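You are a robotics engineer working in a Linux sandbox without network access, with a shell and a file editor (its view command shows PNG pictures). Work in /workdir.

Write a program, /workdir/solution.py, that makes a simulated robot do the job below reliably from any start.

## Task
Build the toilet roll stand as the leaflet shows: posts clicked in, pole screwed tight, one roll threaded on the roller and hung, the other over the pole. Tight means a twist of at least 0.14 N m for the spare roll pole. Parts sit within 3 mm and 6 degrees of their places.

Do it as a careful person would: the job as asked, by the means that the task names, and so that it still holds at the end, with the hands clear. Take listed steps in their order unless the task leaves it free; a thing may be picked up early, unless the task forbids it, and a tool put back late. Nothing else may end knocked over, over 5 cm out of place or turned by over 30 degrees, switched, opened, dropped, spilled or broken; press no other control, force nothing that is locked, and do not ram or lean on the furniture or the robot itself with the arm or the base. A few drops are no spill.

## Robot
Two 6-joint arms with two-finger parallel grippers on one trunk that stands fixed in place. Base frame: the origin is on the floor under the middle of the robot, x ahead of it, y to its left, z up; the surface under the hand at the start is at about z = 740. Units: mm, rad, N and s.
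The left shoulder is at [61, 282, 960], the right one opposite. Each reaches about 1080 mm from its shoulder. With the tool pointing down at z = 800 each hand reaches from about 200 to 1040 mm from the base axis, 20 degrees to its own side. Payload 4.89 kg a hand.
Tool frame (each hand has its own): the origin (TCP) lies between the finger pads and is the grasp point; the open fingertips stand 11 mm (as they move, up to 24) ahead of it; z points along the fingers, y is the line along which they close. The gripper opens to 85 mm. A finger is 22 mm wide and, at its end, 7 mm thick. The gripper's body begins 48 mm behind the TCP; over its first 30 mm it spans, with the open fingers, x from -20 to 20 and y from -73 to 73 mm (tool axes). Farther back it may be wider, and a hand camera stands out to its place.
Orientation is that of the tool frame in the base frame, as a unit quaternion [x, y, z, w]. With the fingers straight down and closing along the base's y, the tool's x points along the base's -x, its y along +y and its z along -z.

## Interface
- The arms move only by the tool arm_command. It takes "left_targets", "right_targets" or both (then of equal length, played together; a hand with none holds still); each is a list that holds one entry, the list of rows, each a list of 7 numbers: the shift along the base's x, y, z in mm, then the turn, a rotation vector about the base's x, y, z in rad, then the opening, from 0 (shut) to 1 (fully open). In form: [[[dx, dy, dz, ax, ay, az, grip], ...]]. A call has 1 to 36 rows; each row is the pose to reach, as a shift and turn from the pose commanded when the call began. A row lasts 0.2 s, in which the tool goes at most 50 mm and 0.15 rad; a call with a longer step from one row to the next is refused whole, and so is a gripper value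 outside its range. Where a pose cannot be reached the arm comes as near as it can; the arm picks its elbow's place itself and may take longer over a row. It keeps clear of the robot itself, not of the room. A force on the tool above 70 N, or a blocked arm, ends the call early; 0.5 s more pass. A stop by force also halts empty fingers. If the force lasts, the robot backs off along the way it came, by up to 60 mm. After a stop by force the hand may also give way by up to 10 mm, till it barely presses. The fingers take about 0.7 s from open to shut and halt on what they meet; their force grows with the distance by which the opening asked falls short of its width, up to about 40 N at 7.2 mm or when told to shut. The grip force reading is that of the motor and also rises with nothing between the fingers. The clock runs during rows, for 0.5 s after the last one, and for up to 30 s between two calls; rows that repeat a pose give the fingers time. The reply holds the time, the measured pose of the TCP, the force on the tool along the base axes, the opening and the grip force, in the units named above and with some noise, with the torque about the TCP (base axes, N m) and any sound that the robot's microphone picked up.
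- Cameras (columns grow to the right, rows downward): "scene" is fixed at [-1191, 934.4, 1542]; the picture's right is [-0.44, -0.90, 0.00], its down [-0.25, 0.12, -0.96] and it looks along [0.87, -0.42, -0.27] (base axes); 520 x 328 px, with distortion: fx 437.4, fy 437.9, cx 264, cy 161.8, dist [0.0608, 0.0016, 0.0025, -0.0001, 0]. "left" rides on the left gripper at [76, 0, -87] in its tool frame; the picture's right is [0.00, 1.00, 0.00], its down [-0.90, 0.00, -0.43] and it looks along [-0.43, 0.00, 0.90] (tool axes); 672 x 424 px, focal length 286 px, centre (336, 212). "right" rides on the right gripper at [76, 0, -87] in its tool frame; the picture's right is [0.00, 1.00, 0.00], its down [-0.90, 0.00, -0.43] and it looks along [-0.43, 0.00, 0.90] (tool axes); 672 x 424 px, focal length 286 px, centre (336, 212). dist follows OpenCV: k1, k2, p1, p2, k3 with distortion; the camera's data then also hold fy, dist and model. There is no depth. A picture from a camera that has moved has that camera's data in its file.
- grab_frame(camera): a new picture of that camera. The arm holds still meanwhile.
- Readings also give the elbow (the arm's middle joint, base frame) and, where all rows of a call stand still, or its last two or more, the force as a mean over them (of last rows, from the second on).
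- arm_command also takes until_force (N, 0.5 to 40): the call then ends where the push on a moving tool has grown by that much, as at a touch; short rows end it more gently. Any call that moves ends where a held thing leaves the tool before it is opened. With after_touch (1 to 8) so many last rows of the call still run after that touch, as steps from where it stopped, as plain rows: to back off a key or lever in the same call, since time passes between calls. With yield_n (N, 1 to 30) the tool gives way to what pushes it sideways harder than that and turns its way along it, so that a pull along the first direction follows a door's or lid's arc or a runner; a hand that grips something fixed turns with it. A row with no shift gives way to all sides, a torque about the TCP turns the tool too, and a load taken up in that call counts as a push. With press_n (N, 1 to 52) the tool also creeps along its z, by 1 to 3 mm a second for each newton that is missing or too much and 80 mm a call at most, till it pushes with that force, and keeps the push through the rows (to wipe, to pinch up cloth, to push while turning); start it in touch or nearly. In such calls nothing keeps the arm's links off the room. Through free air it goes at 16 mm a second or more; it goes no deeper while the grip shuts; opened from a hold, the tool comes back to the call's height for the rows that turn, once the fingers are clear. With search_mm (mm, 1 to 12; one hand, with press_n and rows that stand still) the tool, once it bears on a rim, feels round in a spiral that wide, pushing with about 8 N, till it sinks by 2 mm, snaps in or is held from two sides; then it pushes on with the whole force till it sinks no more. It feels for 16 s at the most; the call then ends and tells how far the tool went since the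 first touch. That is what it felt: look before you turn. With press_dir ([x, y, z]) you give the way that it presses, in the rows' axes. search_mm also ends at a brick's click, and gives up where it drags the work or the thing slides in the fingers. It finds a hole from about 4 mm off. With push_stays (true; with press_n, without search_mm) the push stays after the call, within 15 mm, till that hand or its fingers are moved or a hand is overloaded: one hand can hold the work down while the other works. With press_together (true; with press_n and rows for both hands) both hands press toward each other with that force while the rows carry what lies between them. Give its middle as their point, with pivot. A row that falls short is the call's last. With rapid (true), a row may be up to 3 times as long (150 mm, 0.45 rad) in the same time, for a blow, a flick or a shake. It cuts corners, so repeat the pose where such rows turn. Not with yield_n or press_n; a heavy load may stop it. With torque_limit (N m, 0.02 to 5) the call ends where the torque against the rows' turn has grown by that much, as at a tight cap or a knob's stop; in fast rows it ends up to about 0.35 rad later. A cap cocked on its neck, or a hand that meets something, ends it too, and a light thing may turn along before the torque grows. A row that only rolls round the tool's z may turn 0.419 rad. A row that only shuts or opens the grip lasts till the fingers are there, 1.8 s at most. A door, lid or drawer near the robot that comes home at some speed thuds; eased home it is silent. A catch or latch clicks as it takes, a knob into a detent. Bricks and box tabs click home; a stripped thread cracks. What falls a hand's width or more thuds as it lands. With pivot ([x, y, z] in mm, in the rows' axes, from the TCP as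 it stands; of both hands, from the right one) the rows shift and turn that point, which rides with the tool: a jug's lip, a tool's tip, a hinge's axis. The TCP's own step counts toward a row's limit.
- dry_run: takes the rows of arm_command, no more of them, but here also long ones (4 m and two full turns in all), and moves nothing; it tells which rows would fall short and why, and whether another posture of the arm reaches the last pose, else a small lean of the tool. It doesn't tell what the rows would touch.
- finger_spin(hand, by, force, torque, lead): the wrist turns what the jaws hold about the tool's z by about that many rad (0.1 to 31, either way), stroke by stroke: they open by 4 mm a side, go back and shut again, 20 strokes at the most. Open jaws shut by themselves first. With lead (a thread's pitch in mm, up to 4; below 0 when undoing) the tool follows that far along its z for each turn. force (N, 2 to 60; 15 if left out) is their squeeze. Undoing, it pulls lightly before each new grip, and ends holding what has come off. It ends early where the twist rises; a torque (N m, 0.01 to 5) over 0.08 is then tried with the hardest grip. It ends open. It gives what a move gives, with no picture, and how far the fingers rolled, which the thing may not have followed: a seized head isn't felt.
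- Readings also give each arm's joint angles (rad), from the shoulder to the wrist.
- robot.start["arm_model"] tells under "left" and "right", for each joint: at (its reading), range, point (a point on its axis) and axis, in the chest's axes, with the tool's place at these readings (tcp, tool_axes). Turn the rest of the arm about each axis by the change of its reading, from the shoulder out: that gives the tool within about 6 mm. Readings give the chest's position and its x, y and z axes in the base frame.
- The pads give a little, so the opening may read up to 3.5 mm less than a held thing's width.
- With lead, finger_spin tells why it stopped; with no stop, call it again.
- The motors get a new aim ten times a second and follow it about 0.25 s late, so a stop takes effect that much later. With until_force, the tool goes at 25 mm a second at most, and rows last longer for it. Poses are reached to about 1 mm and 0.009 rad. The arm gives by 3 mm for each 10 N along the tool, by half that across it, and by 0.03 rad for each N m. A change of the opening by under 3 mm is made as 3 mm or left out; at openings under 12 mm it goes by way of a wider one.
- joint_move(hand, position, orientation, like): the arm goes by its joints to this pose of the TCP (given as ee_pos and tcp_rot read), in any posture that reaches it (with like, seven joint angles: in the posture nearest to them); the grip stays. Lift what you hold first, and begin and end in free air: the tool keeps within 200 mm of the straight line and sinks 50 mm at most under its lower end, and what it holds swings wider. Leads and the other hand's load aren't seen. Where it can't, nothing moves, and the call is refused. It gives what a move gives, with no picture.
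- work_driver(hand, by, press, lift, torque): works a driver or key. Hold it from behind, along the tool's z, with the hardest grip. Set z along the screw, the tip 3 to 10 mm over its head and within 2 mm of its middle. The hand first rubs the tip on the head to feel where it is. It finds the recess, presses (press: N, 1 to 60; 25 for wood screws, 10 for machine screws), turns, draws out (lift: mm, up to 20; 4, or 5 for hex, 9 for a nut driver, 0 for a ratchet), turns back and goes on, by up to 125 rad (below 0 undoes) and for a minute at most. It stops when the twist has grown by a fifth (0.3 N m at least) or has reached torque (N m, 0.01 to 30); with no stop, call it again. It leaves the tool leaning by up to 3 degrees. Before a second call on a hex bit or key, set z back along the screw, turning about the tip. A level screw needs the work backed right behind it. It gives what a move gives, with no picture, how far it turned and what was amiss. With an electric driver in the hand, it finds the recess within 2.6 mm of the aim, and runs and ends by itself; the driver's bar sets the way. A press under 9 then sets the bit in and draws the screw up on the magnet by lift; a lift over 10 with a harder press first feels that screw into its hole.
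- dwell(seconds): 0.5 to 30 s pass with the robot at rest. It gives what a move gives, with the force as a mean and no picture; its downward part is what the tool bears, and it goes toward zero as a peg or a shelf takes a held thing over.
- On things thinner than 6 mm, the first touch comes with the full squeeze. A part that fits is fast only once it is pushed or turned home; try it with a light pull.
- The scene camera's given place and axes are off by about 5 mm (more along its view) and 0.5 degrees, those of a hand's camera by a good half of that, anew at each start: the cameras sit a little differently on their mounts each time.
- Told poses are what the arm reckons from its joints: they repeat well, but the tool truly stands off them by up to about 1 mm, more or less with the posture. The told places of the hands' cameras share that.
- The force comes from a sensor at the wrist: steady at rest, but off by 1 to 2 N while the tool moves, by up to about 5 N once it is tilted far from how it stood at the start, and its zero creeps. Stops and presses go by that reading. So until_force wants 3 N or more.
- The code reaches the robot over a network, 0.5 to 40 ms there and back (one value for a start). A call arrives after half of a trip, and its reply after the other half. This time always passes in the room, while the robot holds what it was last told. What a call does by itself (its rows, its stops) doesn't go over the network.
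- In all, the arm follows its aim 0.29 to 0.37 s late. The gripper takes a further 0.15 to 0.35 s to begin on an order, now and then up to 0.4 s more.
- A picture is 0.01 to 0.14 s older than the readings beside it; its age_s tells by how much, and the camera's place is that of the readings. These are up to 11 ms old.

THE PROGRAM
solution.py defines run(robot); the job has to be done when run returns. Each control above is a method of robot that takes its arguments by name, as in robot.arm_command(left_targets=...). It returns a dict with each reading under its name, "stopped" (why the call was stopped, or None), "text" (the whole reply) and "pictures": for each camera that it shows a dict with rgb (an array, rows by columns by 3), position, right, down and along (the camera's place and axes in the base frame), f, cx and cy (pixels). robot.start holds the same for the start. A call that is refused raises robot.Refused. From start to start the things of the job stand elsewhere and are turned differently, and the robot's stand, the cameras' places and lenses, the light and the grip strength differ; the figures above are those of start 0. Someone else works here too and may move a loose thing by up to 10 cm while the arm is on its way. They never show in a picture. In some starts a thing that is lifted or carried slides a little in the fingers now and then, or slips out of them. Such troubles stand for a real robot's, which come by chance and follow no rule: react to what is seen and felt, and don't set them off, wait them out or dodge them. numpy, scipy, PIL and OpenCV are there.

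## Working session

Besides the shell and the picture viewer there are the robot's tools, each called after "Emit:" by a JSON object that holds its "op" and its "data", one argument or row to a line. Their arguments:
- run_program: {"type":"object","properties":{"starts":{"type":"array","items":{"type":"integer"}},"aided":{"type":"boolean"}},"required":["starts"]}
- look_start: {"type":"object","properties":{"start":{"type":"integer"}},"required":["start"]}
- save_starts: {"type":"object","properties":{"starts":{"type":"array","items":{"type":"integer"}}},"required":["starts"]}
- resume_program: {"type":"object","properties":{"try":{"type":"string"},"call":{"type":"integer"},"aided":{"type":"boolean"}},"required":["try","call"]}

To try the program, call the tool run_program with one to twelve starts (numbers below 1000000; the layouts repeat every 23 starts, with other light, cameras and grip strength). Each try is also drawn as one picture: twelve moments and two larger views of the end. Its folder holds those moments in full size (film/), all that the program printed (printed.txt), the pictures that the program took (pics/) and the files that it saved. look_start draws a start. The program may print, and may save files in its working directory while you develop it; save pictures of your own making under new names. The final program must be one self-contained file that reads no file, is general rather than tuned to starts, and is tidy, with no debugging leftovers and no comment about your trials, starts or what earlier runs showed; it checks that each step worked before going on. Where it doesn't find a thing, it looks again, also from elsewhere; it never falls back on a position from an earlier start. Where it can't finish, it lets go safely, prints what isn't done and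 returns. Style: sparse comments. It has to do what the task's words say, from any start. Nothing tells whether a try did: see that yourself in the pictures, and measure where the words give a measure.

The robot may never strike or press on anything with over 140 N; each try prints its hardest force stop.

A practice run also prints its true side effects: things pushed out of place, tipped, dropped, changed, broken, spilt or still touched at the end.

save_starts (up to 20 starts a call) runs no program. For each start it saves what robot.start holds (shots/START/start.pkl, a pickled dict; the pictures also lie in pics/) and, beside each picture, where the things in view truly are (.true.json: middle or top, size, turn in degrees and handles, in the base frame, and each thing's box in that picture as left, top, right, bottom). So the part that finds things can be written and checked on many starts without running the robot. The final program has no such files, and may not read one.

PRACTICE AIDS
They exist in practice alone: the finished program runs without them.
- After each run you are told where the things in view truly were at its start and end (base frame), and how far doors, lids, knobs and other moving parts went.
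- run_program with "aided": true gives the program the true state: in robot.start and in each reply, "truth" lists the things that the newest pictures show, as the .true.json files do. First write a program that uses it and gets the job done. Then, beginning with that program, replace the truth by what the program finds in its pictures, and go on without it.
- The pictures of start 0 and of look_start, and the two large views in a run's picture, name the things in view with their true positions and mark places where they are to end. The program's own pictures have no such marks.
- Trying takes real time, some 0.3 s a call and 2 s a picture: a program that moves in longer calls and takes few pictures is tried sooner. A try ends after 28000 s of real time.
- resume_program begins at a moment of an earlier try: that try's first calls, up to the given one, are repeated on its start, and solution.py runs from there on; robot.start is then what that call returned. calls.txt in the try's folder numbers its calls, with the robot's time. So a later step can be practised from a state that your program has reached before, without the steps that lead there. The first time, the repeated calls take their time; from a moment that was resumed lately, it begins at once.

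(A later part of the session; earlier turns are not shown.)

```bash
cd /workdir && cat tools/t15.py tools/jl.py tools/vl.py; sed -n 1,260p src/a_geom.py
```

```text
# overlay of believed things on views: run n n ...
exec(open('/workdir/tools/vl.py').read())
ims=[];lab=[]
for a in sys.argv[1:]:
    if not a.isdigit(): run='/workdir/runs/'+a; continue
    v=load2(run,f'{int(a):03d}*')[0][0]; th=[t for t in things_of(v) if t.kind!='leaflet']
    os_=[Outline(t,v,[x for x in th if x is not t]) for t in th]
    ims.append(draw(v,os_,1,box=(0,0,672,424))); lab.append(v.name+' '+v.hand)
sheet(ims,2,labels=lab)
import sys
exec(open('/workdir/tools/vl.py').read().replace("'c_vision.py')","'c_vision.py','d_job.py')"))
class R: start={}
def job_at(run,n):
    v=load2('/workdir/runs/'+run,f'{n:03d}*')[0][0]
    j=Job(R()); j.things=things_of(v); j.table=v.p['table']; return j
import sys, glob, pickle, time, numpy as np, cv2
np.set_printoptions(precision=2,suppress=True,linewidth=170)
FILES=('a_geom.py','b_arms.py','c_vision.py')
exec(compile(''.join(open('/workdir/src/'+f).read() for f in FILES),'sol','exec'))
KIND={'stand base':'base','post rosette':'rosette','cradle post':'post','spare roll pole':'pole','stand roller':'roller','fresh toilet roll':'roll'}
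RUNS=sorted(glob.glob('/workdir/runs/01[45]_start*'))
def load(run,pat='*',mounts=None):
    mounts=mounts or {h:Camera() for h in SIDE}; out=[]
    for f in sorted(glob.glob(f'{run}/{pat}.pkl')):
        p=pickle.load(open(f,'rb')); v=View(p,p['tool'],mounts[p['hand']],p['width']); v.p=p; v.name=f.split('/')[-1][:-4]; v.hand=p['hand']; out.append(v)
    return out,mounts
def things_of(v):
    out=[]
    for k,T,f in v.p['things']: t=Thing(k,T); t.fitted=f; out.append(t)
    return out
def draw(v,outlines,sc=3,pad=12,box=None):
    px=np.vstack([o.pixels for o in outlines])
    if box is None:
        lo=np.maximum(px.min(0)-pad,0).astype(int); hi=np.minimum(px.max(0)+pad,[672,424]).astype(int)
    else: lo,hi=np.array(box[:2]),np.array(box[2:])
    im=v.p['rgb'][lo[1]:hi[1],lo[0]:hi[0],::-1]
    im=np.clip(im*(110/np.mean(im)),0,255).astype(np.uint8)
    im=cv2.resize(im,None,fx=sc,fy=sc,interpolation=cv2.INTER_CUBIC)
    for q in (px-lo+0.5)*sc-0.5: cv2.circle(im,tuple(np.int32(q*16)),14,(255,255,0),-1,cv2.LINE_AA,4)
    return im[::-1,::-1].copy()
def sheet(ims,cols,out='/workdir/v/a.png',labels=None):
    h=max(i.shape[0] for i in ims); w=max(i.shape[1] for i in ims)
    ims=[cv2.copyMakeBorder(i,0,h-i.shape[0],0,w-i.shape[1],cv2.BORDER_CONSTANT) for i in ims]
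    for i,l in zip(ims,labels or []): cv2.putText(i,str(l),(4,14),0,0.45,(0,255,255),1)
    while len(ims)%cols: ims.append(np.zeros_like(ims[0]))
    cv2.imwrite(out,np.vstack([np.hstack(ims[i:i+cols]) for i in range(0,len(ims),cols)]))

def cams(run):
    d=pickle.load(open(run+'/cams.pk','rb')); m={h:Camera() for h in SIDE}
    for h in SIDE: m[h].mount,m[h].wood=d[h]
    return m
def save_cams(run,m): pickle.dump({h:(m[h].mount,m[h].wood) for h in SIDE},open(run+'/cams.pk','wb'))

def load2(run,pat='*'):
    """views with the cameras as they were at the end of the run"""
    last=pickle.load(open(sorted(glob.glob(run+'/*.pkl'))[-1],'rb')); m={h:Camera() for h in SIDE}
    for h in SIDE: m[h].mount,m[h].wood=last['cams'][h]
    return load(run,pat,m)
def true_things(views):
    out={}
    for v in views:
        for t in v.p['truth']:
            if t['name'] in KIND:
                k=KIND[t['name']]; c=np.array(t['centre'],float)
                if k in('base','roll','rosette','pole'):
                    out[k,tuple(c)]=Thing(k,resting(k,c[:2],t['yaw']*DEG,False,TABLE+20*(k=='pole')))
    return list(out.values())
def mount_str(c): return f'{c.mount[:3,3]} {rotvec(c.mount[:3,:3])/DEG}'
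"""Builds the toilet roll stand: rosettes, posts, pole, hung roll, spare roll. Units: mm, rad, N."""
import functools
import itertools
from collections import namedtuple

import cv2
import numpy as np
from scipy import ndimage
from scipy.spatial.transform import Rotation

X, Y, Z = np.eye(3)
DEG = np.pi / 180
TABLE = 740.0
SIDE = {'left': 1.0, 'right': -1.0}


class Setback(Exception):
    """A step did not work out and may be tried again."""


# ---------------------------------------------------------------- poses

def unit(v):
    return v / np.maximum(np.linalg.norm(v, axis=-1, keepdims=True), 1e-9)


def heading(angle):
    return np.array([np.cos(angle), np.sin(angle), 0.0])


def bearing(v):
    return np.arctan2(v[1], v[0])


def turn(rotvec):
    return Rotation.from_rotvec(rotvec).as_matrix()


def rotvec(R):
    return Rotation.from_matrix(R).as_rotvec()


def frame(z, x):
    z = unit(z)
    x = unit(x - z * (x @ z))
    return np.c_[x, np.cross(z, x), z]


def pose(p=(0, 0, 0), R=np.eye(3)):
    T = np.eye(4)
    T[:3, :3], T[:3, 3] = R, p
    return T


def shifted(T, d):
    T = np.array(T)
    T[..., :3, 3] += d
    return T


def backed(T, distance):
    return shifted(T, -distance * T[..., :3, 2])


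def turned(T, rv, about):
    return shifted(pose(R=turn(rv)) @ shifted(T, -about), about)


def to_world(T, points):
    return points @ np.swapaxes(T[..., :3, :3], -1, -2) + T[..., None, :3, 3]


def to_local(T, points):
    return (points - T[:3, 3]) @ T[:3, :3]


def gap(A, B):
    """Distance and angle between two poses."""
    return np.linalg.norm(A[:3, 3] - B[:3, 3]), np.linalg.norm(rotvec(A[:3, :3] @ B[:3, :3].T))


def close(A, B, distance, angle):
    return np.less(gap(A, B), (distance, angle)).all()


def swivel(A, B, near=0.0):
    """The turn about the vertical from A to B, taken the way round that comes closest to `near`."""
    D = B[:3, :3] @ A[:3, :3].T
    yaw = np.arctan2(D[1, 0] - D[0, 1], D[0, 0] + D[1, 1])
    return yaw + 2 * np.pi * np.round((near - yaw) / (2 * np.pi))


def line(A, B, step=20.0, angle_step=0.1, winding=0.0):
    """Poses after A up to B. The turn about the vertical is kept apart, so that level things stay level."""
    yaw = swivel(A, B, winding)
    lean = rotvec(turn(-yaw * Z) @ B[:3, :3] @ A[:3, :3].T)
    way = B[:3, 3] - A[:3, 3]
    count = int(np.ceil(max(np.linalg.norm(way) / step, np.hypot(yaw, np.linalg.norm(lean)) / angle_step, 1)))
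    t = np.arange(1, count + 1)[:, None] / count
    poses = np.tile(A, (count, 1, 1))
    poses[:, :3, :3] = turn(t * yaw * Z) @ turn(t * lean) @ A[:3, :3]
    poses[:, :3, 3] += t * way
    return poses


# ---------------------------------------------------------------- shapes

def outside(excess):
    return np.linalg.norm(np.maximum(excess, 0), axis=-1) + np.minimum(excess.max(axis=-1), 0)


def spaced(a, b, step):
    return np.linspace(a, b, int(np.ceil(np.linalg.norm(np.subtract(b, a)) / step)) + 1)


def grid(xs, ys, z, step):
    x, y = np.meshgrid(*[np.arange(lo, hi + step / 2, step) for lo, hi in (xs, ys)], indexing='ij')
    return np.dstack([x, y, np.full(x.shape, z)])


def segment(a, b, step):
    """Points along an edge, clear of its ends, each with the edge's direction."""
    stops = spaced(a, b, step)
    return np.c_[(stops[1:] + stops[:-1]) / 2, np.tile(unit(np.subtract(b, a)), (len(stops) - 1, 1))]


def circle(centre, radius, step, axes=np.eye(3)):
    """Points on a circle, each with its tangent."""
    a = np.linspace(0, 2 * np.pi, 4 * int(np.ceil(np.pi / 2 * radius / step)), endpoint=False)
    outward = np.c_[np.cos(a), np.sin(a), 0 * a] @ axes.T
    return np.c_[centre + radius * outward, np.cross(axes[:, 2], outward)]


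class Box:
    """A block; with `wall`, one that is open at the top."""

    def __init__(self, xs, ys, zs, wall=0.0):
        self.lo, self.hi = np.array([sorted(xs), sorted(ys), sorted(zs)], float).T
        self.wall = wall

    def distance(self, p):
        return outside(np.maximum(self.lo - p, p - self.hi))

    def skin(self, step):
        grid = np.stack(np.meshgrid(*[spaced(a, b, step) for a, b in zip(self.lo, self.hi)]), -1).reshape(-1, 3)
        return grid[self.distance(grid) > -1e-6]

    def edges(self, eye, step):
        corners = np.array(list(itertools.product(*zip(self.lo, self.hi))))
        pairs = [(a, b) for a, b in itertools.combinations(corners, 2) if (a != b).sum() == 1]
        if self.wall:
            inner = corners[1::2] + self.wall * np.array([[1, 1, 0], [1, -1, 0], [-1, 1, 0], [-1, -1, 0]])
            pairs += [(inner[i], inner[k]) for i, k in ((0, 1), (1, 3), (3, 2), (2, 0))]
        return [segment(a, b, step) for a, b in pairs]


class Round:
    """A turned part along z, given by (z, radius) pairs."""

    def __init__(self, *profile, bore=0.0, x=0.0):
        self.profile, self.bore, self.axis = profile, bore, x * X
        self.zs, self.radii = np.array(profile, float).T

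    def distance(self, p):
        rho = np.hypot(p[..., 0] - self.axis[0], p[..., 1])
        across = rho - np.interp(p[..., 2], self.zs, self.radii)
        if self.bore:
            across = np.maximum(across, self.bore - rho)
        return outside(np.stack([across, np.maximum(self.zs[0] - p[..., 2], p[..., 2] - self.zs[-1])], -1))

    def skin(self, step):
        rings = [ring for a, b in zip(self.profile, self.profile[1:]) for ring in spaced(a, b, step)[1:]]
        rings += [(z, r) for z, outer in (self.profile[0], self.profile[-1]) for r in spaced(self.bore, outer, step)]
        return np.vstack([circle(self.axis + z * Z, r, step)[:, :3] for z, r in rings])

    def edges(self, eye, step):
        rings = [*self.profile, (self.zs[0], self.bore), (self.zs[-1], self.bore)]
        found, way = [circle(self.axis + z * Z, r, step) for z, r in rings], eye - self.axis
        for (z0, r0), (z1, r1) in zip(self.profile, self.profile[1:]):
            cosine = (r0 + (r1 - r0) * (way[2] - z0) / (z1 - z0)) / np.hypot(*way[:2])
            for sign in (1, -1) if abs(cosine) < 1 else ():
                side = heading(bearing(way) + sign * np.arccos(cosine))
                found.append(segment(self.axis + z0 * Z + r0 * side, self.axis + z1 * Z + r1 * side, step))
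        return found


class Ball:
    def __init__(self, z, radius):
        self.centre, self.radius = z * Z, radius

    def distance(self, p):
        return np.linalg.norm(p - self.centre, axis=-1) - self.radius

    def skin(self, step):
        return self.centre + self.radius * unit(Box((-9, 9), (-9, 9), (-9, 9)).skin(step))

    def edges(self, eye, step):
        way = eye - self.centre
        ratio = self.radius / np.linalg.norm(way)
        axes = frame(way, np.cross(way, X + 0.3 * Y))
        return [circle(self.centre + ratio ** 2 * way, self.radius * np.sqrt(1 - ratio ** 2), step, axes)]


class Wire:
    """Bare edges and their mirror images in y."""

    def __init__(self, *pairs):
        self.pairs = [np.array(pair) * [1, side, 1] for pair in pairs for side in (1, -1)]

    def distance(self, p):
        return np.full(p.shape[:-1], 99.0)

    def skin(self, step):
        return np.vstack(self.pairs)

    def edges(self, eye, step):
        return [segment(a, b, step / 3) for a, b in self.pairs]


BASE_TOP = TABLE + 20
SOCKETS, STUD = (-138.0, -2.0), 100.0
SOCKET_TOP, STUD_TOP, POST_SEAT, ROLLER_SEAT = 18.0, 14.0, 53.0, 90.0
POLE_HEIGHT, BALL = 154.0, 13.5
ROLL_RADIUS, ROLL_HALF, CORE, BARREL = 54.0, 51.0, 20.5, 11.5
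POST_DIP = 6 * DEG

# Each part's z is its axis; the base's x points to its stud.
SHAPES = {
    'base': [Box((-175, 175), (-70, 70), (-17.5, -1)), Round((0, 3.3), (STUD_TOP, 3.3), x=STUD)]
            + [Box((x - 8, x + 8), (-10.3, 10.3), (0, SOCKET_TOP), wall=2.8) for x in SOCKETS],
    'rosette': [Round((0, 27), (7.4, 27), (16, 17), bore=14)],
    'post': [Box((-4.7, 4.7), (-7, 7), (-50.7, -36)), Round((-36, 15), (-32.4, 15), (-27.6, 8), (24.4, 8)),
             Box((-5.6, 5.6), (-10.5, 10.5), (24.4, 32.5))]
            + [Box((-5.6, 5.6), (5 * side, 11 * side), (32.5, 50.5)) for side in (1, -1)],
    'pole': [Round((0, 11.2), (127.5, 11.2)), Ball(POLE_HEIGHT - BALL, BALL)],
    'roller': [Round((-60, BARREL), (60, BARREL)), Round((-76, 3), (-60, 3)), Round((60, 3), (76, 3))],
    'roll': [Round((-ROLL_HALF, 54.5), (-48, 55), (48, 55), (ROLL_HALF, 54.5), bore=CORE)],
    'rack': [Box((-85, 85), (-24, 24), (0, 19))],
    'rest': [Box((-50, 50), (-22, 22), (0, 7))]
            + [Box((40 * a, 49 * a), (14 * b, 20 * b), (7, 18)) for a in (1, -1) for b in (1, -1)],
    'leaflet': [Box((0, 1), (-210, 210), (0, 297))],
    'pads': [Wire([(-11, 42.8, -24), (-11, 42.8, 4)], [(-6, 42.8, 11), (6, 42.8, 11)],
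                  [(11, 44.2, -24), (11, 44.2, 6)], [(11, 49.4, -24), (11, 49.4, 6)],
                  [(11, 45, 7.5), (11, 48.6, 7.5)], [(11, 45, -26.5), (11, 48.6, -26.5)])],
}
SKINS = {kind: np.vstack([solid.skin(14.0) for solid in solids]) for kind, solids in SHAPES.items()}


class Thing:
    def __init__(self, kind, T):
        self.kind, self.T, self.solids, self.skin = kind, T, SHAPES[kind], SKINS[kind]
        self.size = np.linalg.norm(self.skin, axis=1).max()
        self.fitted = self.leaning = self.lost = self.handled = self.put_back = False
        self.support, self.home = 0.0, None

    @property
    def at(self):
        return self.T[:3, 3]

    @property
```

```bash
cd /workdir && sed -n 260,600p src/a_geom.py
```

```text
    @property
    def axis(self):
        return self.T[:3, 2]

    @property
    def middle(self):
        return self.at + self.axis * {'pole': POLE_HEIGHT / 2, 'rosette': 8}.get(self.kind, 0)

    @property
    def lying(self):
        return abs(self.axis[2]) < 0.7

    @property
    def toppled(self):
        return self.axis[2] < 0 if self.kind == 'rosette' else self.lying

    @property
    def yaw(self):
        return bearing(self.axis if self.lying else self.T[:3, 0])

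    @property
    def surface(self):
        return to_world(self.T, self.skin)

    def distance(self, points):
        local = to_local(self.T, points)
        return np.min([solid.distance(local) for solid in self.solids], axis=0)


def alike(kind, T):
    """All poses in which a part looks as it does at T."""
    count = 2 if kind == 'post' else 24
    spins = [pose(R=turn(a * Z)) for a in np.arange(count) * 2 * np.pi / count]
    flips = [pose(), pose(R=turn(np.pi * X))] if kind in ('roll', 'roller') else [pose()]
    return np.array([T @ flip @ spin for flip in flips for spin in spins])


def resting(kind, xy, yaw=0.0, toppled=False, level=TABLE):
    """The pose of a thing at rest. Toppled, a rosette is upside down and other parts lie along yaw."""
    if kind in ('post', 'roller') or (toppled and kind in ('pole', 'roll')):
        height = {'post': 11.3, 'pole': 11.0, 'roller': BARREL, 'roll': 54.5}[kind]
        rise = {'post': -np.tan(POST_DIP), 'pole': (BALL - 11) / 140}.get(kind, 0.0)
        R = frame(heading(yaw) + rise * Z, Z)
        return pose([*xy, level + height] - (kind == 'pole') * POLE_HEIGHT / 2 * heading(yaw), R)
    height = {'base': BASE_TOP - TABLE, 'roll': ROLL_HALF, 'rosette': 16 * toppled, 'leaflet': 5}.get(kind, 0)
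    lean = {'rosette': np.pi * toppled, 'leaflet': 30 * DEG}.get(kind, 0)
    return pose([*xy, level + height], turn(yaw * Z) @ turn(lean * Y))


def distance_to(points, things, within=60.0):
    """The distance of each point from the nearest thing, cut off at `within`."""
    d = np.full(points.shape[:-1], within, float)
    for thing in things:
        near = np.linalg.norm(points - thing.at, axis=-1) < thing.size + within
        if near.any():
            d[near] = np.minimum(d[near], thing.distance(points[near]))
    return d


def propped(thing, others):
    """The thing as it comes to lie, flat or leaning, when it is put down where it is among the others."""
    flat = Thing(thing.kind, resting(thing.kind, thing.middle[:2], thing.yaw, thing.toppled))
    if distance_to(flat.surface, others).min() > -2:
        return flat
    tips = spaced(-0.8, 0.8, 0.04)[:, None] * flat.T[:3, 1] if flat.lying else np.zeros((1, 3))
    if thing.kind == 'rosette':
        tips = grid((-0.8, 0.8), (-0.8, 0.8), 0, 0.1).reshape(-1, 3)
    poses = np.array([turned(flat.T, tip, flat.middle) for tip in tips])
    points = to_world(poses, flat.skin)
    rises = TABLE - points[..., 2].min(1)
    for _ in range(14):
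        rises -= np.minimum(distance_to(points + rises[:, None, None] * Z, others, 1).min(1), 0) * 1.1
    best = np.argmin(rises + 2 * np.linalg.norm(tips, axis=1))
    flat.T, flat.leaning = shifted(poses[best], rises[best] * Z), np.linalg.norm(tips[best]) > 0.01
    return flat


# ---------------------------------------------------------------- the arm

def shoulder(hand):
    return np.array([60.0, 420.0 * SIDE[hand], 960.0])


def posture(hand, T):
    """For tool poses: the slack to the nearest joint limit, the last joint's angle and balls around the links."""
    side, z = SIDE[hand], T[:, :3, 2]
    wrist = T[:, :3, 3] - 242 * z - shoulder(hand)
    radius = np.maximum(np.hypot(wrist[:, 0], wrist[:, 1]), 140)
    swing = np.arctan2(wrist[:, 1], wrist[:, 0]) + side * np.arcsin(132.7 / radius)
    out = np.c_[np.cos(swing), np.sin(swing), 0 * swing]
    across = np.cross(Z, out)
    link = np.cross(z, across)
    spread, link = np.linalg.norm(link, axis=1), unit(link)
    inner = wrist - 100 * link
    u, v = (inner * out).sum(1), inner[:, 2]
    bend = np.arccos(np.clip((u * u + v * v - 425 ** 2 - 392 ** 2) / (2 * 425 * 392), -1, 1))
    lift = np.arctan2(u, v) - np.arctan2(392 * np.sin(bend), 425 + 392 * np.cos(bend))
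    pitch = lift + bend + np.arctan2(link[:, 2], (link * out).sum(1))
    spin = np.arctan2((T[:, :3, 1] * link).sum(1), -(T[:, :3, 0] * link).sum(1))
    slack = np.min([bend - 0.22, 2.6 - bend, 3.0 - abs(spin), spread - 0.3, 4.6 - pitch, pitch + 1.0,
                    1.0 - abs(swing), lift + 1.0], axis=0)
    forearm = u[:, None] * out + v[:, None] * Z
    elbow = 425 * (np.sin(lift)[:, None] * out + np.cos(lift)[:, None] * Z)
    balls = [wrist, inner, (inner + forearm) / 2] + [forearm + t * (elbow - forearm) for t in (0, 0.15, 0.3, 0.5)]
    return slack, spin, np.stack(balls, 1) + shoulder(hand)


LINK_RADIUS = 68.0


def fingertip(width):
    """How far the fingertips stand ahead of the TCP."""
    return np.sqrt(57.15 ** 2 - (width / 2 - 4.9) ** 2) - 32.04


def hand_balls(width):
    """Points and radii, in the tool frame, that cover the hand."""
    tip, pad, knuckle = fingertip(width), width / 2, 63 + width / 8.5
    half = [(x, pad + y, tip - back, 0) for x in (-11, 0, 11)
            for back, thick in ((0, 7), (10, 14), (19, 14), (28, 14), (37, 16)) for y in (0, thick)]
    for x in (-12, 12):
        half += [(x, y, tip - 54, 8) for y in (pad + 10, pad + 24)]
        half += [(x, (pad + 16 + knuckle) / 2, tip / 2 - 55, 8), (x, knuckle - 8, -56, 9), (x, knuckle - 8, -74, 9)]
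    half += [(0, 12, -68, 22), (0, 36, -68, 22), (-42, 14, -102, 24)]
    middle = [(0, 0, z, 47) for z in (-105, -135, -165, -195)] + [(76, 0, -94, 24), (55, 0, -110, 22)]
    balls = np.vstack([half, np.array(half) * [1, -1, 1, 1], middle])
    return balls[:, :3], balls[:, 3]


def clearance(hand, poses, width, things, load=None, floor=TABLE):
    """For each tool pose, how far hand, arm and load stay off the floor and the things; below 0 if out of reach."""
    slack, _, links = posture(hand, poses)
    points, radii = hand_balls(width)
    if load is not None:
        points, radii = np.vstack([points, load]), np.r_[radii, np.zeros(len(load))]
    points = np.concatenate([to_world(poses, points), links], axis=1)
    radii = np.r_[radii, np.full(links.shape[1], LINK_RADIUS)]
    room = np.minimum(distance_to(points, things, LINK_RADIUS + 40), points[..., 2] - floor) - radii
    return np.where(slack > 0, room.min(axis=1), -100.0)


def route(hand, start, goal, width, things, load=None):
    """A free path as a list of (pose, winding), or None. It keeps a wide berth except close to its ends."""
    ends = np.array([start, goal])
    at_ends = clearance(hand, ends, width, things, load) - 1

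    def link(A, B):
        for winding in swivel(A, B) + 2 * np.pi * np.array([0, 1, -1] if gap(A, B)[1] > 0.05 else [0]):
            leg = line(A, B, winding=winding)
            slack, spin, _ = posture(hand, np.concatenate([[A], leg]))
            if slack[1:].min() > 0 and abs(np.diff(spin)).max() < 1:
                away = np.linalg.norm(leg[:, None, :3, 3] - ends[:, :3, 3], axis=-1)
                wanted = np.minimum((at_ends + 0.12 * away).min(axis=1), 16)
                return winding if (clearance(hand, leg, width, things, load) >= wanted).all() else None
        return None

    def shortened(stops):
        legs, i = [], 0
        while i < len(stops) - 1:
            tried = ((j, link(stops[i], stops[j])) for j in range(len(stops) - 1, i, -1))
            i, winding = next((pair for pair in tried if pair[1] is not None), (0, None))
            if winding is None:
                return None
            legs.append((stops[i], winding))
        return legs

    straight, front = line(start, goal), ends[:, 0, 3].min() - 30
    middle, across = straight[len(straight) // 2], unit(np.cross(Z, (goal - start)[:3, 3]))
    detours = itertools.product((780, 830, 870, 910, 950, 1000, 1060, 1130),
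                                (0,) if load is None else (0, 70, -70, 140, -140, 220, -220))
    for height, aside in sorted(detours, key=lambda detour: 1.5 * detour[0] + abs(detour[1])):
        stops = [start, shifted(middle, aside * across), goal] if aside else [start, goal]
        if stops[1][0, 3] > front:
            legs = shortened([start] + [shifted(T, max(height - T[2, 3], 0) * Z) for T in stops] + [goal])
            if legs:
                return legs
    chance, trees = np.random.default_rng(1), ([[start]], [[goal]])
    for attempt in range(1500):
        side = attempt % 2
        branch = trees[side][int(len(trees[side]) * chance.random() ** 2)]
        tip = branch[-1]
        way = chance.normal(0, 60, 3) + 50 * Z + 40 * unit(shoulder(hand) - tip[:3, 3])
        node = shifted(turned(tip, chance.choice([0, 1]) * chance.normal(0, 0.7) * Z, tip[:3, 3]), way)
        if (load is None or attempt > 700 or node[0, 3] > front) and link(tip, node) is not None:
            trees[side].append(branch + [node])
            for other in trees[1 - side][-3:] + trees[1 - side][:1]:
                if link(node, other[-1]) is not None:
                    legs = shortened((branch + [node] + other[::-1])[::1 - 2 * side])
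                    if legs:
                        return legs
    return None


# ---------------------------------------------------------------- grips

STAND_OFF, LIFT, RETREAT = 75.0, 35.0, 50.0

# G: the tool in the part's frame once shut. twist: how far shutting turns the part about the vertical.
Grip = namedtuple('Grip', 'G width opening cost twist', defaults=(0.0,))
Plan = namedtuple('Plan', 'hand grip goal cost')


def leaning(corner, up, toward, tilt, width, camera_ahead):
    """The tool pose whose fingers lean `toward`, tilted from -up, with their lowest corner at `corner`."""
    z = toward * np.sin(tilt) - up * np.cos(tilt)
    ahead = toward * np.cos(tilt) + up * np.sin(tilt)
    return pose(corner + 11 * ahead - fingertip(width) * z, frame(z, ahead if camera_ahead else -ahead))


def lead(tilt, depth):
    """How far the middle of the pads' sunk part lies ahead of their lowest corner."""
    return min(11.0, depth / np.tan(2 * tilt + 1e-6))


def around(count):
    return [heading(a) for a in np.arange(count) * 2 * np.pi / count]


def rosette_grips(upturned=False):
    if upturned:
        return [Grip(leaning(13 * Z + 5 * way, -Z, way, tilt * DEG, 54, True), 54, 72, abs(tilt - 62) / 5)
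                for tilt in (60, 62, 64) for way in around(24)]
    return [Grip(leaning(1.8 * Z - lead(tilt, 3) * way, Z, way, tilt, 54, ahead), 54, opening,
                 tilt + 0.3 * ahead + (opening < 70) * 0.5)
            for tilt in np.array([0, 25, 38, 50]) * DEG for way in around(24) for ahead in (False, True)
            for opening in (76, 65)]


def post_grips():
    return [Grip(leaning(Z - 7.5 * X, X, -Z, tilt * DEG, 16, True), 16, opening, cost + (opening < 30) * 0.5)
            for tilt, cost in ((45, 0), (38, 0.3), (53, 0.4)) for opening in (38, 27)]


def roller_grips():
    return [Grip(leaning(63.5 * end * Z - 8.1 * X, X, -end * Z, 12 * DEG, 23, False), 23, opening, (opening < 40) * 0.5)
            for end in (1, -1) for opening in (45, 35)]


def pole_grips(pole):
    if pole.axis[2] < 0.7:
        return [Grip(leaning(96 * Z - 7.5 * X, X, -Z, tilt * DEG, 24, True), 24, 46, cost)
                for tilt, cost in ((45, 0), (55, 0.3))]
    return ([Grip(leaning(123 * Z - 11 * way, Z, way, 0, 27, False), 27, 50, 0) for way in around(24)]
            + [Grip(leaning(84 * Z - 3 * way, Z, way, tilt, 24, False), 24, 50, tilt + 1)
               for tilt in np.array([32, 45]) * DEG for way in around(24)])


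def roll_grips(leans=((0, 22), (22, 20), (36, 17), (48, 13))):
    """One finger in the core and one outside; leans holds each tilt with the depth that fits it."""
    grips = []
    for tilt, depth in leans:
        slope = np.tan(tilt * DEG + 1e-6)
        behind, before = depth * slope, min(22 * np.cos(tilt * DEG), depth / slope)
        inner = np.sqrt(CORE ** 2 - ((behind + before) / 2) ** 2)
        width = ROLL_RADIUS - inner - 2.6
        for up, side, sense, ahead in itertools.product((Z, -Z), around(24), (1, -1), (False, True)):
            way = sense * np.cross(Z, side)
            corner = (ROLL_HALF - depth) * up + (inner + ROLL_RADIUS) / 2 * side - (before - behind) / 2 * way
            G = leaning(corner, up, way, tilt * DEG, width, ahead)
            grips.append(Grip(G, width, width + 15, tilt * DEG + 0.3 * ahead + 2 * (tilt > 40)))
    return grips


def rod_grips(rod):
    """Grips for merely moving a lying post, pole or roller; askew ones turn it as they shut."""
    width, station = {'post': (16, -2), 'pole': (24, 70), 'roller': (23, 0)}[rod.kind]
    point = (rod.at + station * rod.axis) * [1, 1, 0] + (TABLE + 3.3) * Z
    point[2] = max(point[2], (rod.at + station * rod.axis)[2] - 8.5)
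    grips = []
    for tilt, twist, sense, ahead in itertools.product(np.array([0, 25, 40, 52]) * DEG, (0, 15, -15, 30, -30, 42, -42),
                                                       (1, -1), (False, True)):
        way = sense * heading(bearing(rod.axis) + twist * DEG)
        tool = leaning(point - lead(tilt, 8) * way, Z, way, tilt, width, ahead)
        G = np.linalg.inv(turned(rod.T, twist * DEG * Z, tool_grip_point(tool, width))) @ tool
        for extra, cost in ((22, 0), (12, 0.5)):
            grips.append(Grip(G, width, width + extra + 0.7 * abs(twist), tilt + abs(twist) / 15 + cost, twist * DEG))
    return grips


def moving_grips(part):
    if part.kind == 'rosette':
        return rosette_grips(part.toppled)
    if part.kind == 'roll':
        return roll_grips()
    return rod_grips(part) if part.lying else pole_grips(part)


def set_downs(part, T):
    """The poses to let a part go in so that it ends at T. An upturned rosette is stood on its edge to fall flat."""
    if part.kind == 'rosette' and part.toppled:
        tipped = [turned(T, 63 * DEG * np.cross(Z, way), T[:3, 3] + 27 * way) for way in around(24)]
        return np.vstack([alike('rosette', T) for T in tipped])
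    return alike(part.kind, T)


def tool_grip_point(tool, width):
    return tool[:3, 3] + (fingertip(width) - 9) * tool[:3, 2]


def grip_pose(T, grip):
    tool = T @ grip.G
    return turned(tool, grip.twist * Z, tool_grip_point(tool, grip.width)) if grip.twist else tool


def strain(slack):
    return np.where(slack > 0.05, 4 * np.maximum(0.5 - slack, 0), np.inf)


def plan_move(part, grips, goals, rise, others, hands=SIDE, extra=None):
    """The best hand, grip and goal for taking the part and lowering it from `rise` above a goal, or None."""
    picks = np.array([grip_pose(part.T, grip) for grip in grips])
    options = []
    for hand in hands:
        slack = np.min([posture(hand, T)[0] for T in (picks, backed(picks, STAND_OFF), shifted(picks, LIFT * Z))], 0)
        costs = strain(slack) + [grip.cost for grip in grips]
        for i in np.flatnonzero(np.isfinite(costs) & (abs(picks[:, 2, 1]) < 0.12) & (picks[:, 2, 2] < -0.3)):
            places = goals @ grips[i].G
            level = np.flatnonzero((abs(places[:, 2, 1]) < 0.12) & (places[:, 2, 2] < -0.3))
            places = places[level]
            slack = np.minimum(posture(hand, places)[0], posture(hand, shifted(places, rise * Z))[0])
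            options += [(costs[i] + cost, hand, i, k) for k, cost in zip(level, strain(slack)) if np.isfinite(cost)]
    options.sort()
    pick_room, best = {}, None
    for cost, hand, i, k in options:
        if best and cost >= best.cost:
            break
        grip, place = grips[i], goals[k] @ grips[i].G
        if (hand, i) not in pick_room:
            way_in = np.array([backed(picks[i], d) for d in (0, 20, 45, STAND_OFF)] + [shifted(picks[i], LIFT * Z)])
            snug = clearance(hand, way_in[:2], grip.opening, [part]).min() < 0.8
            way_in = shifted(way_in, 2.5 * Z)
            pick_room[hand, i] = -1 if snug else clearance(hand, way_in, grip.opening, others, floor=0).min()
        room = pick_room[hand, i]
        if room > 3:
            way_out = np.array([shifted(place, d * Z) for d in (6, rise)] + [backed(place, d) for d in (20, RETREAT)])
            if clearance(hand, way_out, grip.width + 14, []).min() > 1:
                room = min(room, clearance(hand, way_out, grip.width + 14, others, floor=0).min() + 3)
                cost += max(0, 14 - room) / 8
                if room > 3 and (not best or cost < best.cost) and (not extra or extra(hand, grip)):
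                    best = Plan(hand, grip, goals[k], cost)
    return best
```

```bash
cd /workdir && export OMP_NUM_THREADS=1 && python tools/t15.py 031_start94 36 37 228 229 && grep -n BIGERR runs/031_start9[12]/log.txt | cut -c1-200
```

```text
runs/031_start91/log.txt:46: 334.9 inspect #39 post [833.2 340.8 771.3] ax -0.10 lean False moved 104.1 err [-8.8 -2.2 18.3] yaw -1.0 tilt 93 BIGERR
runs/031_start92/log.txt:51: 377.7    refit #44 post x1 0.64 by [3.  0.2 0. ] err [ 3.8 -0.8 -1. ] yaw -177.0 tilt 0 BIGERR
```

View /workdir/v/a.png

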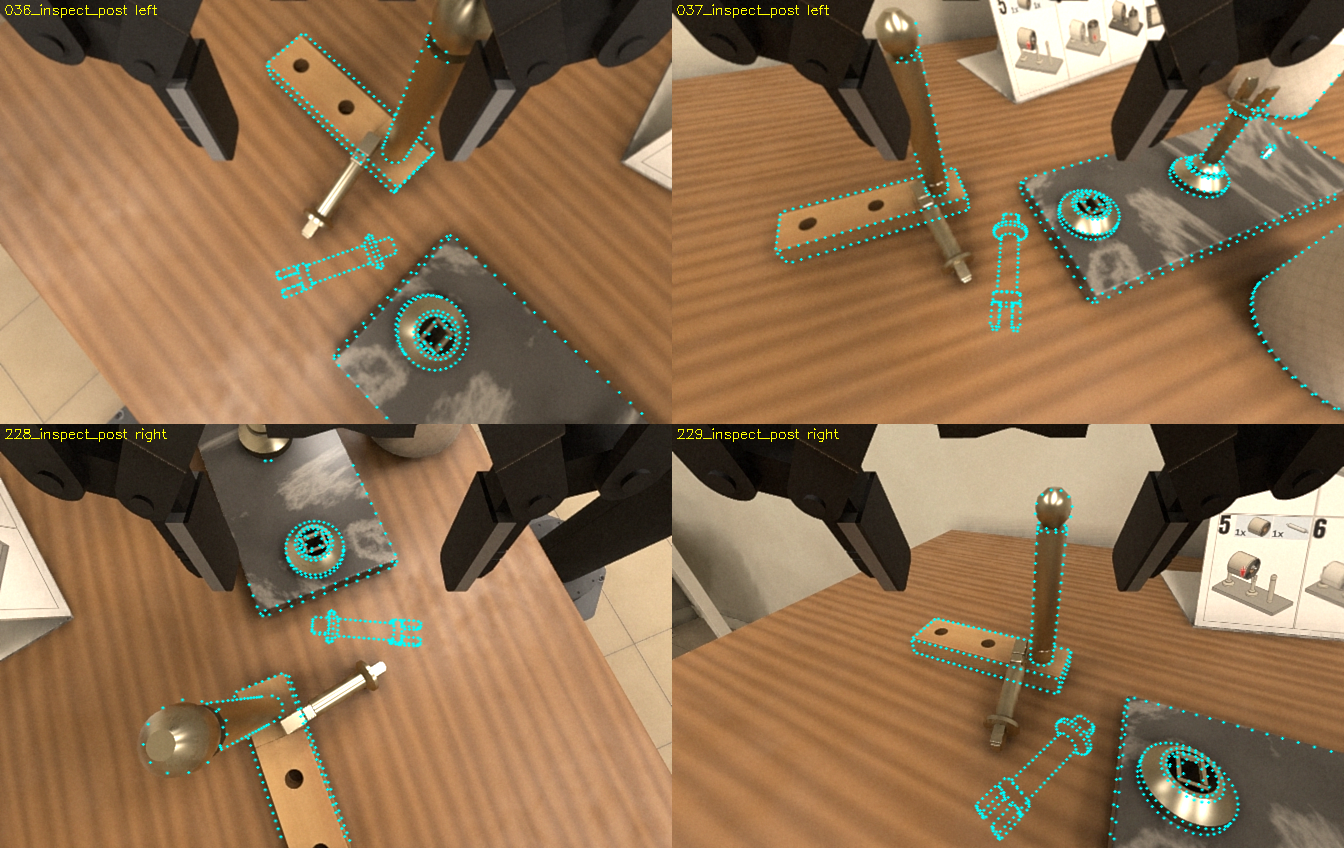

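```bash
cd /workdir && sed -n 40,62p runs/031_start91/log.txt | cut -c1-170; echo; grep -H "inspect.* post " runs/*/log.txt | grep -v "tilt 9[567]" | cut -c1-190 | head -40; echo; grep -c "post slipped" runs/0[123]*/log.txt | grep -v ":0" | wc -l
```

```text
 301.6    refit #35 post x1 0.59 by [0.8 0.7 0. ] err [-0.4  0.8  0.3] yaw 47.0 tilt 96
 301.6    refit #35 post x3 0.57 by [0.3 0.1 0. ] err [-0.9  0.3  0.3] yaw 47.0 tilt 96
 309.5    width 15.9 for 16.0
 317.4 STOP stopped in row 4 (left hand): the held thing left the tool; the commanded pose is now the measured one
 317.4 ['heard: thud']
 317.4 SETBACK the post slipped out of the fingers
 334.9 inspect #39 post [833.2 340.8 771.3] ax -0.10 lean False moved 104.1 err [-8.8 -2.2 18.3] yaw -1.0 tilt 93 BIGERR
 345.1 inspect #41 post [844.2 343.  751.3] ax -0.10 lean False moved 23.0 err [ 2.2 -0.  -1.7] yaw -1.0 tilt 93
 345.1 RAKE post [844.2 343.  751.3]
 395.9 inspect #43 post [821.1 345.  751.3] ax -0.10 lean False moved 21.4 err [0.1 1.  0.3] yaw 85.0 tilt 96
 395.9 PICK post [821.1 345.  751.3] left tilt 59/37 tw 0 -> [764.5  46.5 813. ]
 404.9    refit #44 post x1 0.66 by [-1.1  0.5  0. ] err [-0.9  1.4  0.3] yaw 85.0 tilt 96
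 404.9    refit #44 post x3 0.58 by [-0.7  0.1  0. ] err [-0.5  1.1  0.3] yaw 85.0 tilt 96
 412.6    width 15.9 for 16.0
 421.4    refit #45 base x1 0.66 by [-0.8  0.3  0. ] err [-0.4 -1.3  1. ] yaw -92.0 tilt 0
 427.4    lowered post 2.4
 431.2    refit #46 post x1 0.60 by [-0.4  2.   0. ] err [-1.3  1.6 -1. ] yaw -93.0 tilt 0
 454.9 == fit_pole
 463.7 inspect #48 pole [880.5 259.3 836.5] ax 1.00 lean False moved 0.8 err [ 0.5 -0.7 -0.5] yaw -90.0 tilt 0
 463.7 PICK pole [880.5 259.3 759.5] left tilt 0/0 tw 0 -> [760.8 -55.3 760. ]
 470.4    refit #49 pole x1 0.51 by [-0.2  0.2  0. ] err [ 0.2 -0.5 -0.5] yaw -90.0 tilt 0
 470.4    refit #49 pole x3 0.61 by [-0.1  0.   0. ] err [ 0.4 -0.6 -0.5] yaw -90.0 tilt 0
 478.3    width 26.5 for 27.0

runs/031_start91/log.txt: 334.9 inspect #39 post [833.2 340.8 771.3] ax -0.10 lean False moved 104.1 err [-8.8 -2.2 18.3] yaw -1.0 tilt 93 BIGERR
runs/031_start91/log.txt: 345.1 inspect #41 post [844.2 343.  751.3] ax -0.10 lean False moved 23.0 err [ 2.2 -0.  -1.7] yaw -1.0 tilt 93
runs/031_start94/log.txt:1492.6 inspect #229 post [820.1 119.5 759.2] ax -0.10 lean False moved 65.2 err [-1.9 -0.5 -3.8] yaw -81.0 tilt 77 BIGERR
runs/031_start94/log.txt:1509.4 inspect #231 post [820.3 119.4 759.2] ax -0.10 lean False moved 0.2 err [-1.7 -0.6 -3.8] yaw -81.0 tilt 77 BIGERR
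runs/031_start94/log.txt:1554.1 inspect #234 post [726.9 157.3 751.3] ax -0.10 lean False moved 6.9 err [-0.1 -1.7 -1.7] yaw 149.0 tilt 93
runs/031_start94/log.txt:1674.7 inspect #238 post [725.6 157.8 751.3] ax -0.10 lean False moved 1.5 err [-0.4 -1.2 -1.7] yaw 148.0 tilt 93

22
```

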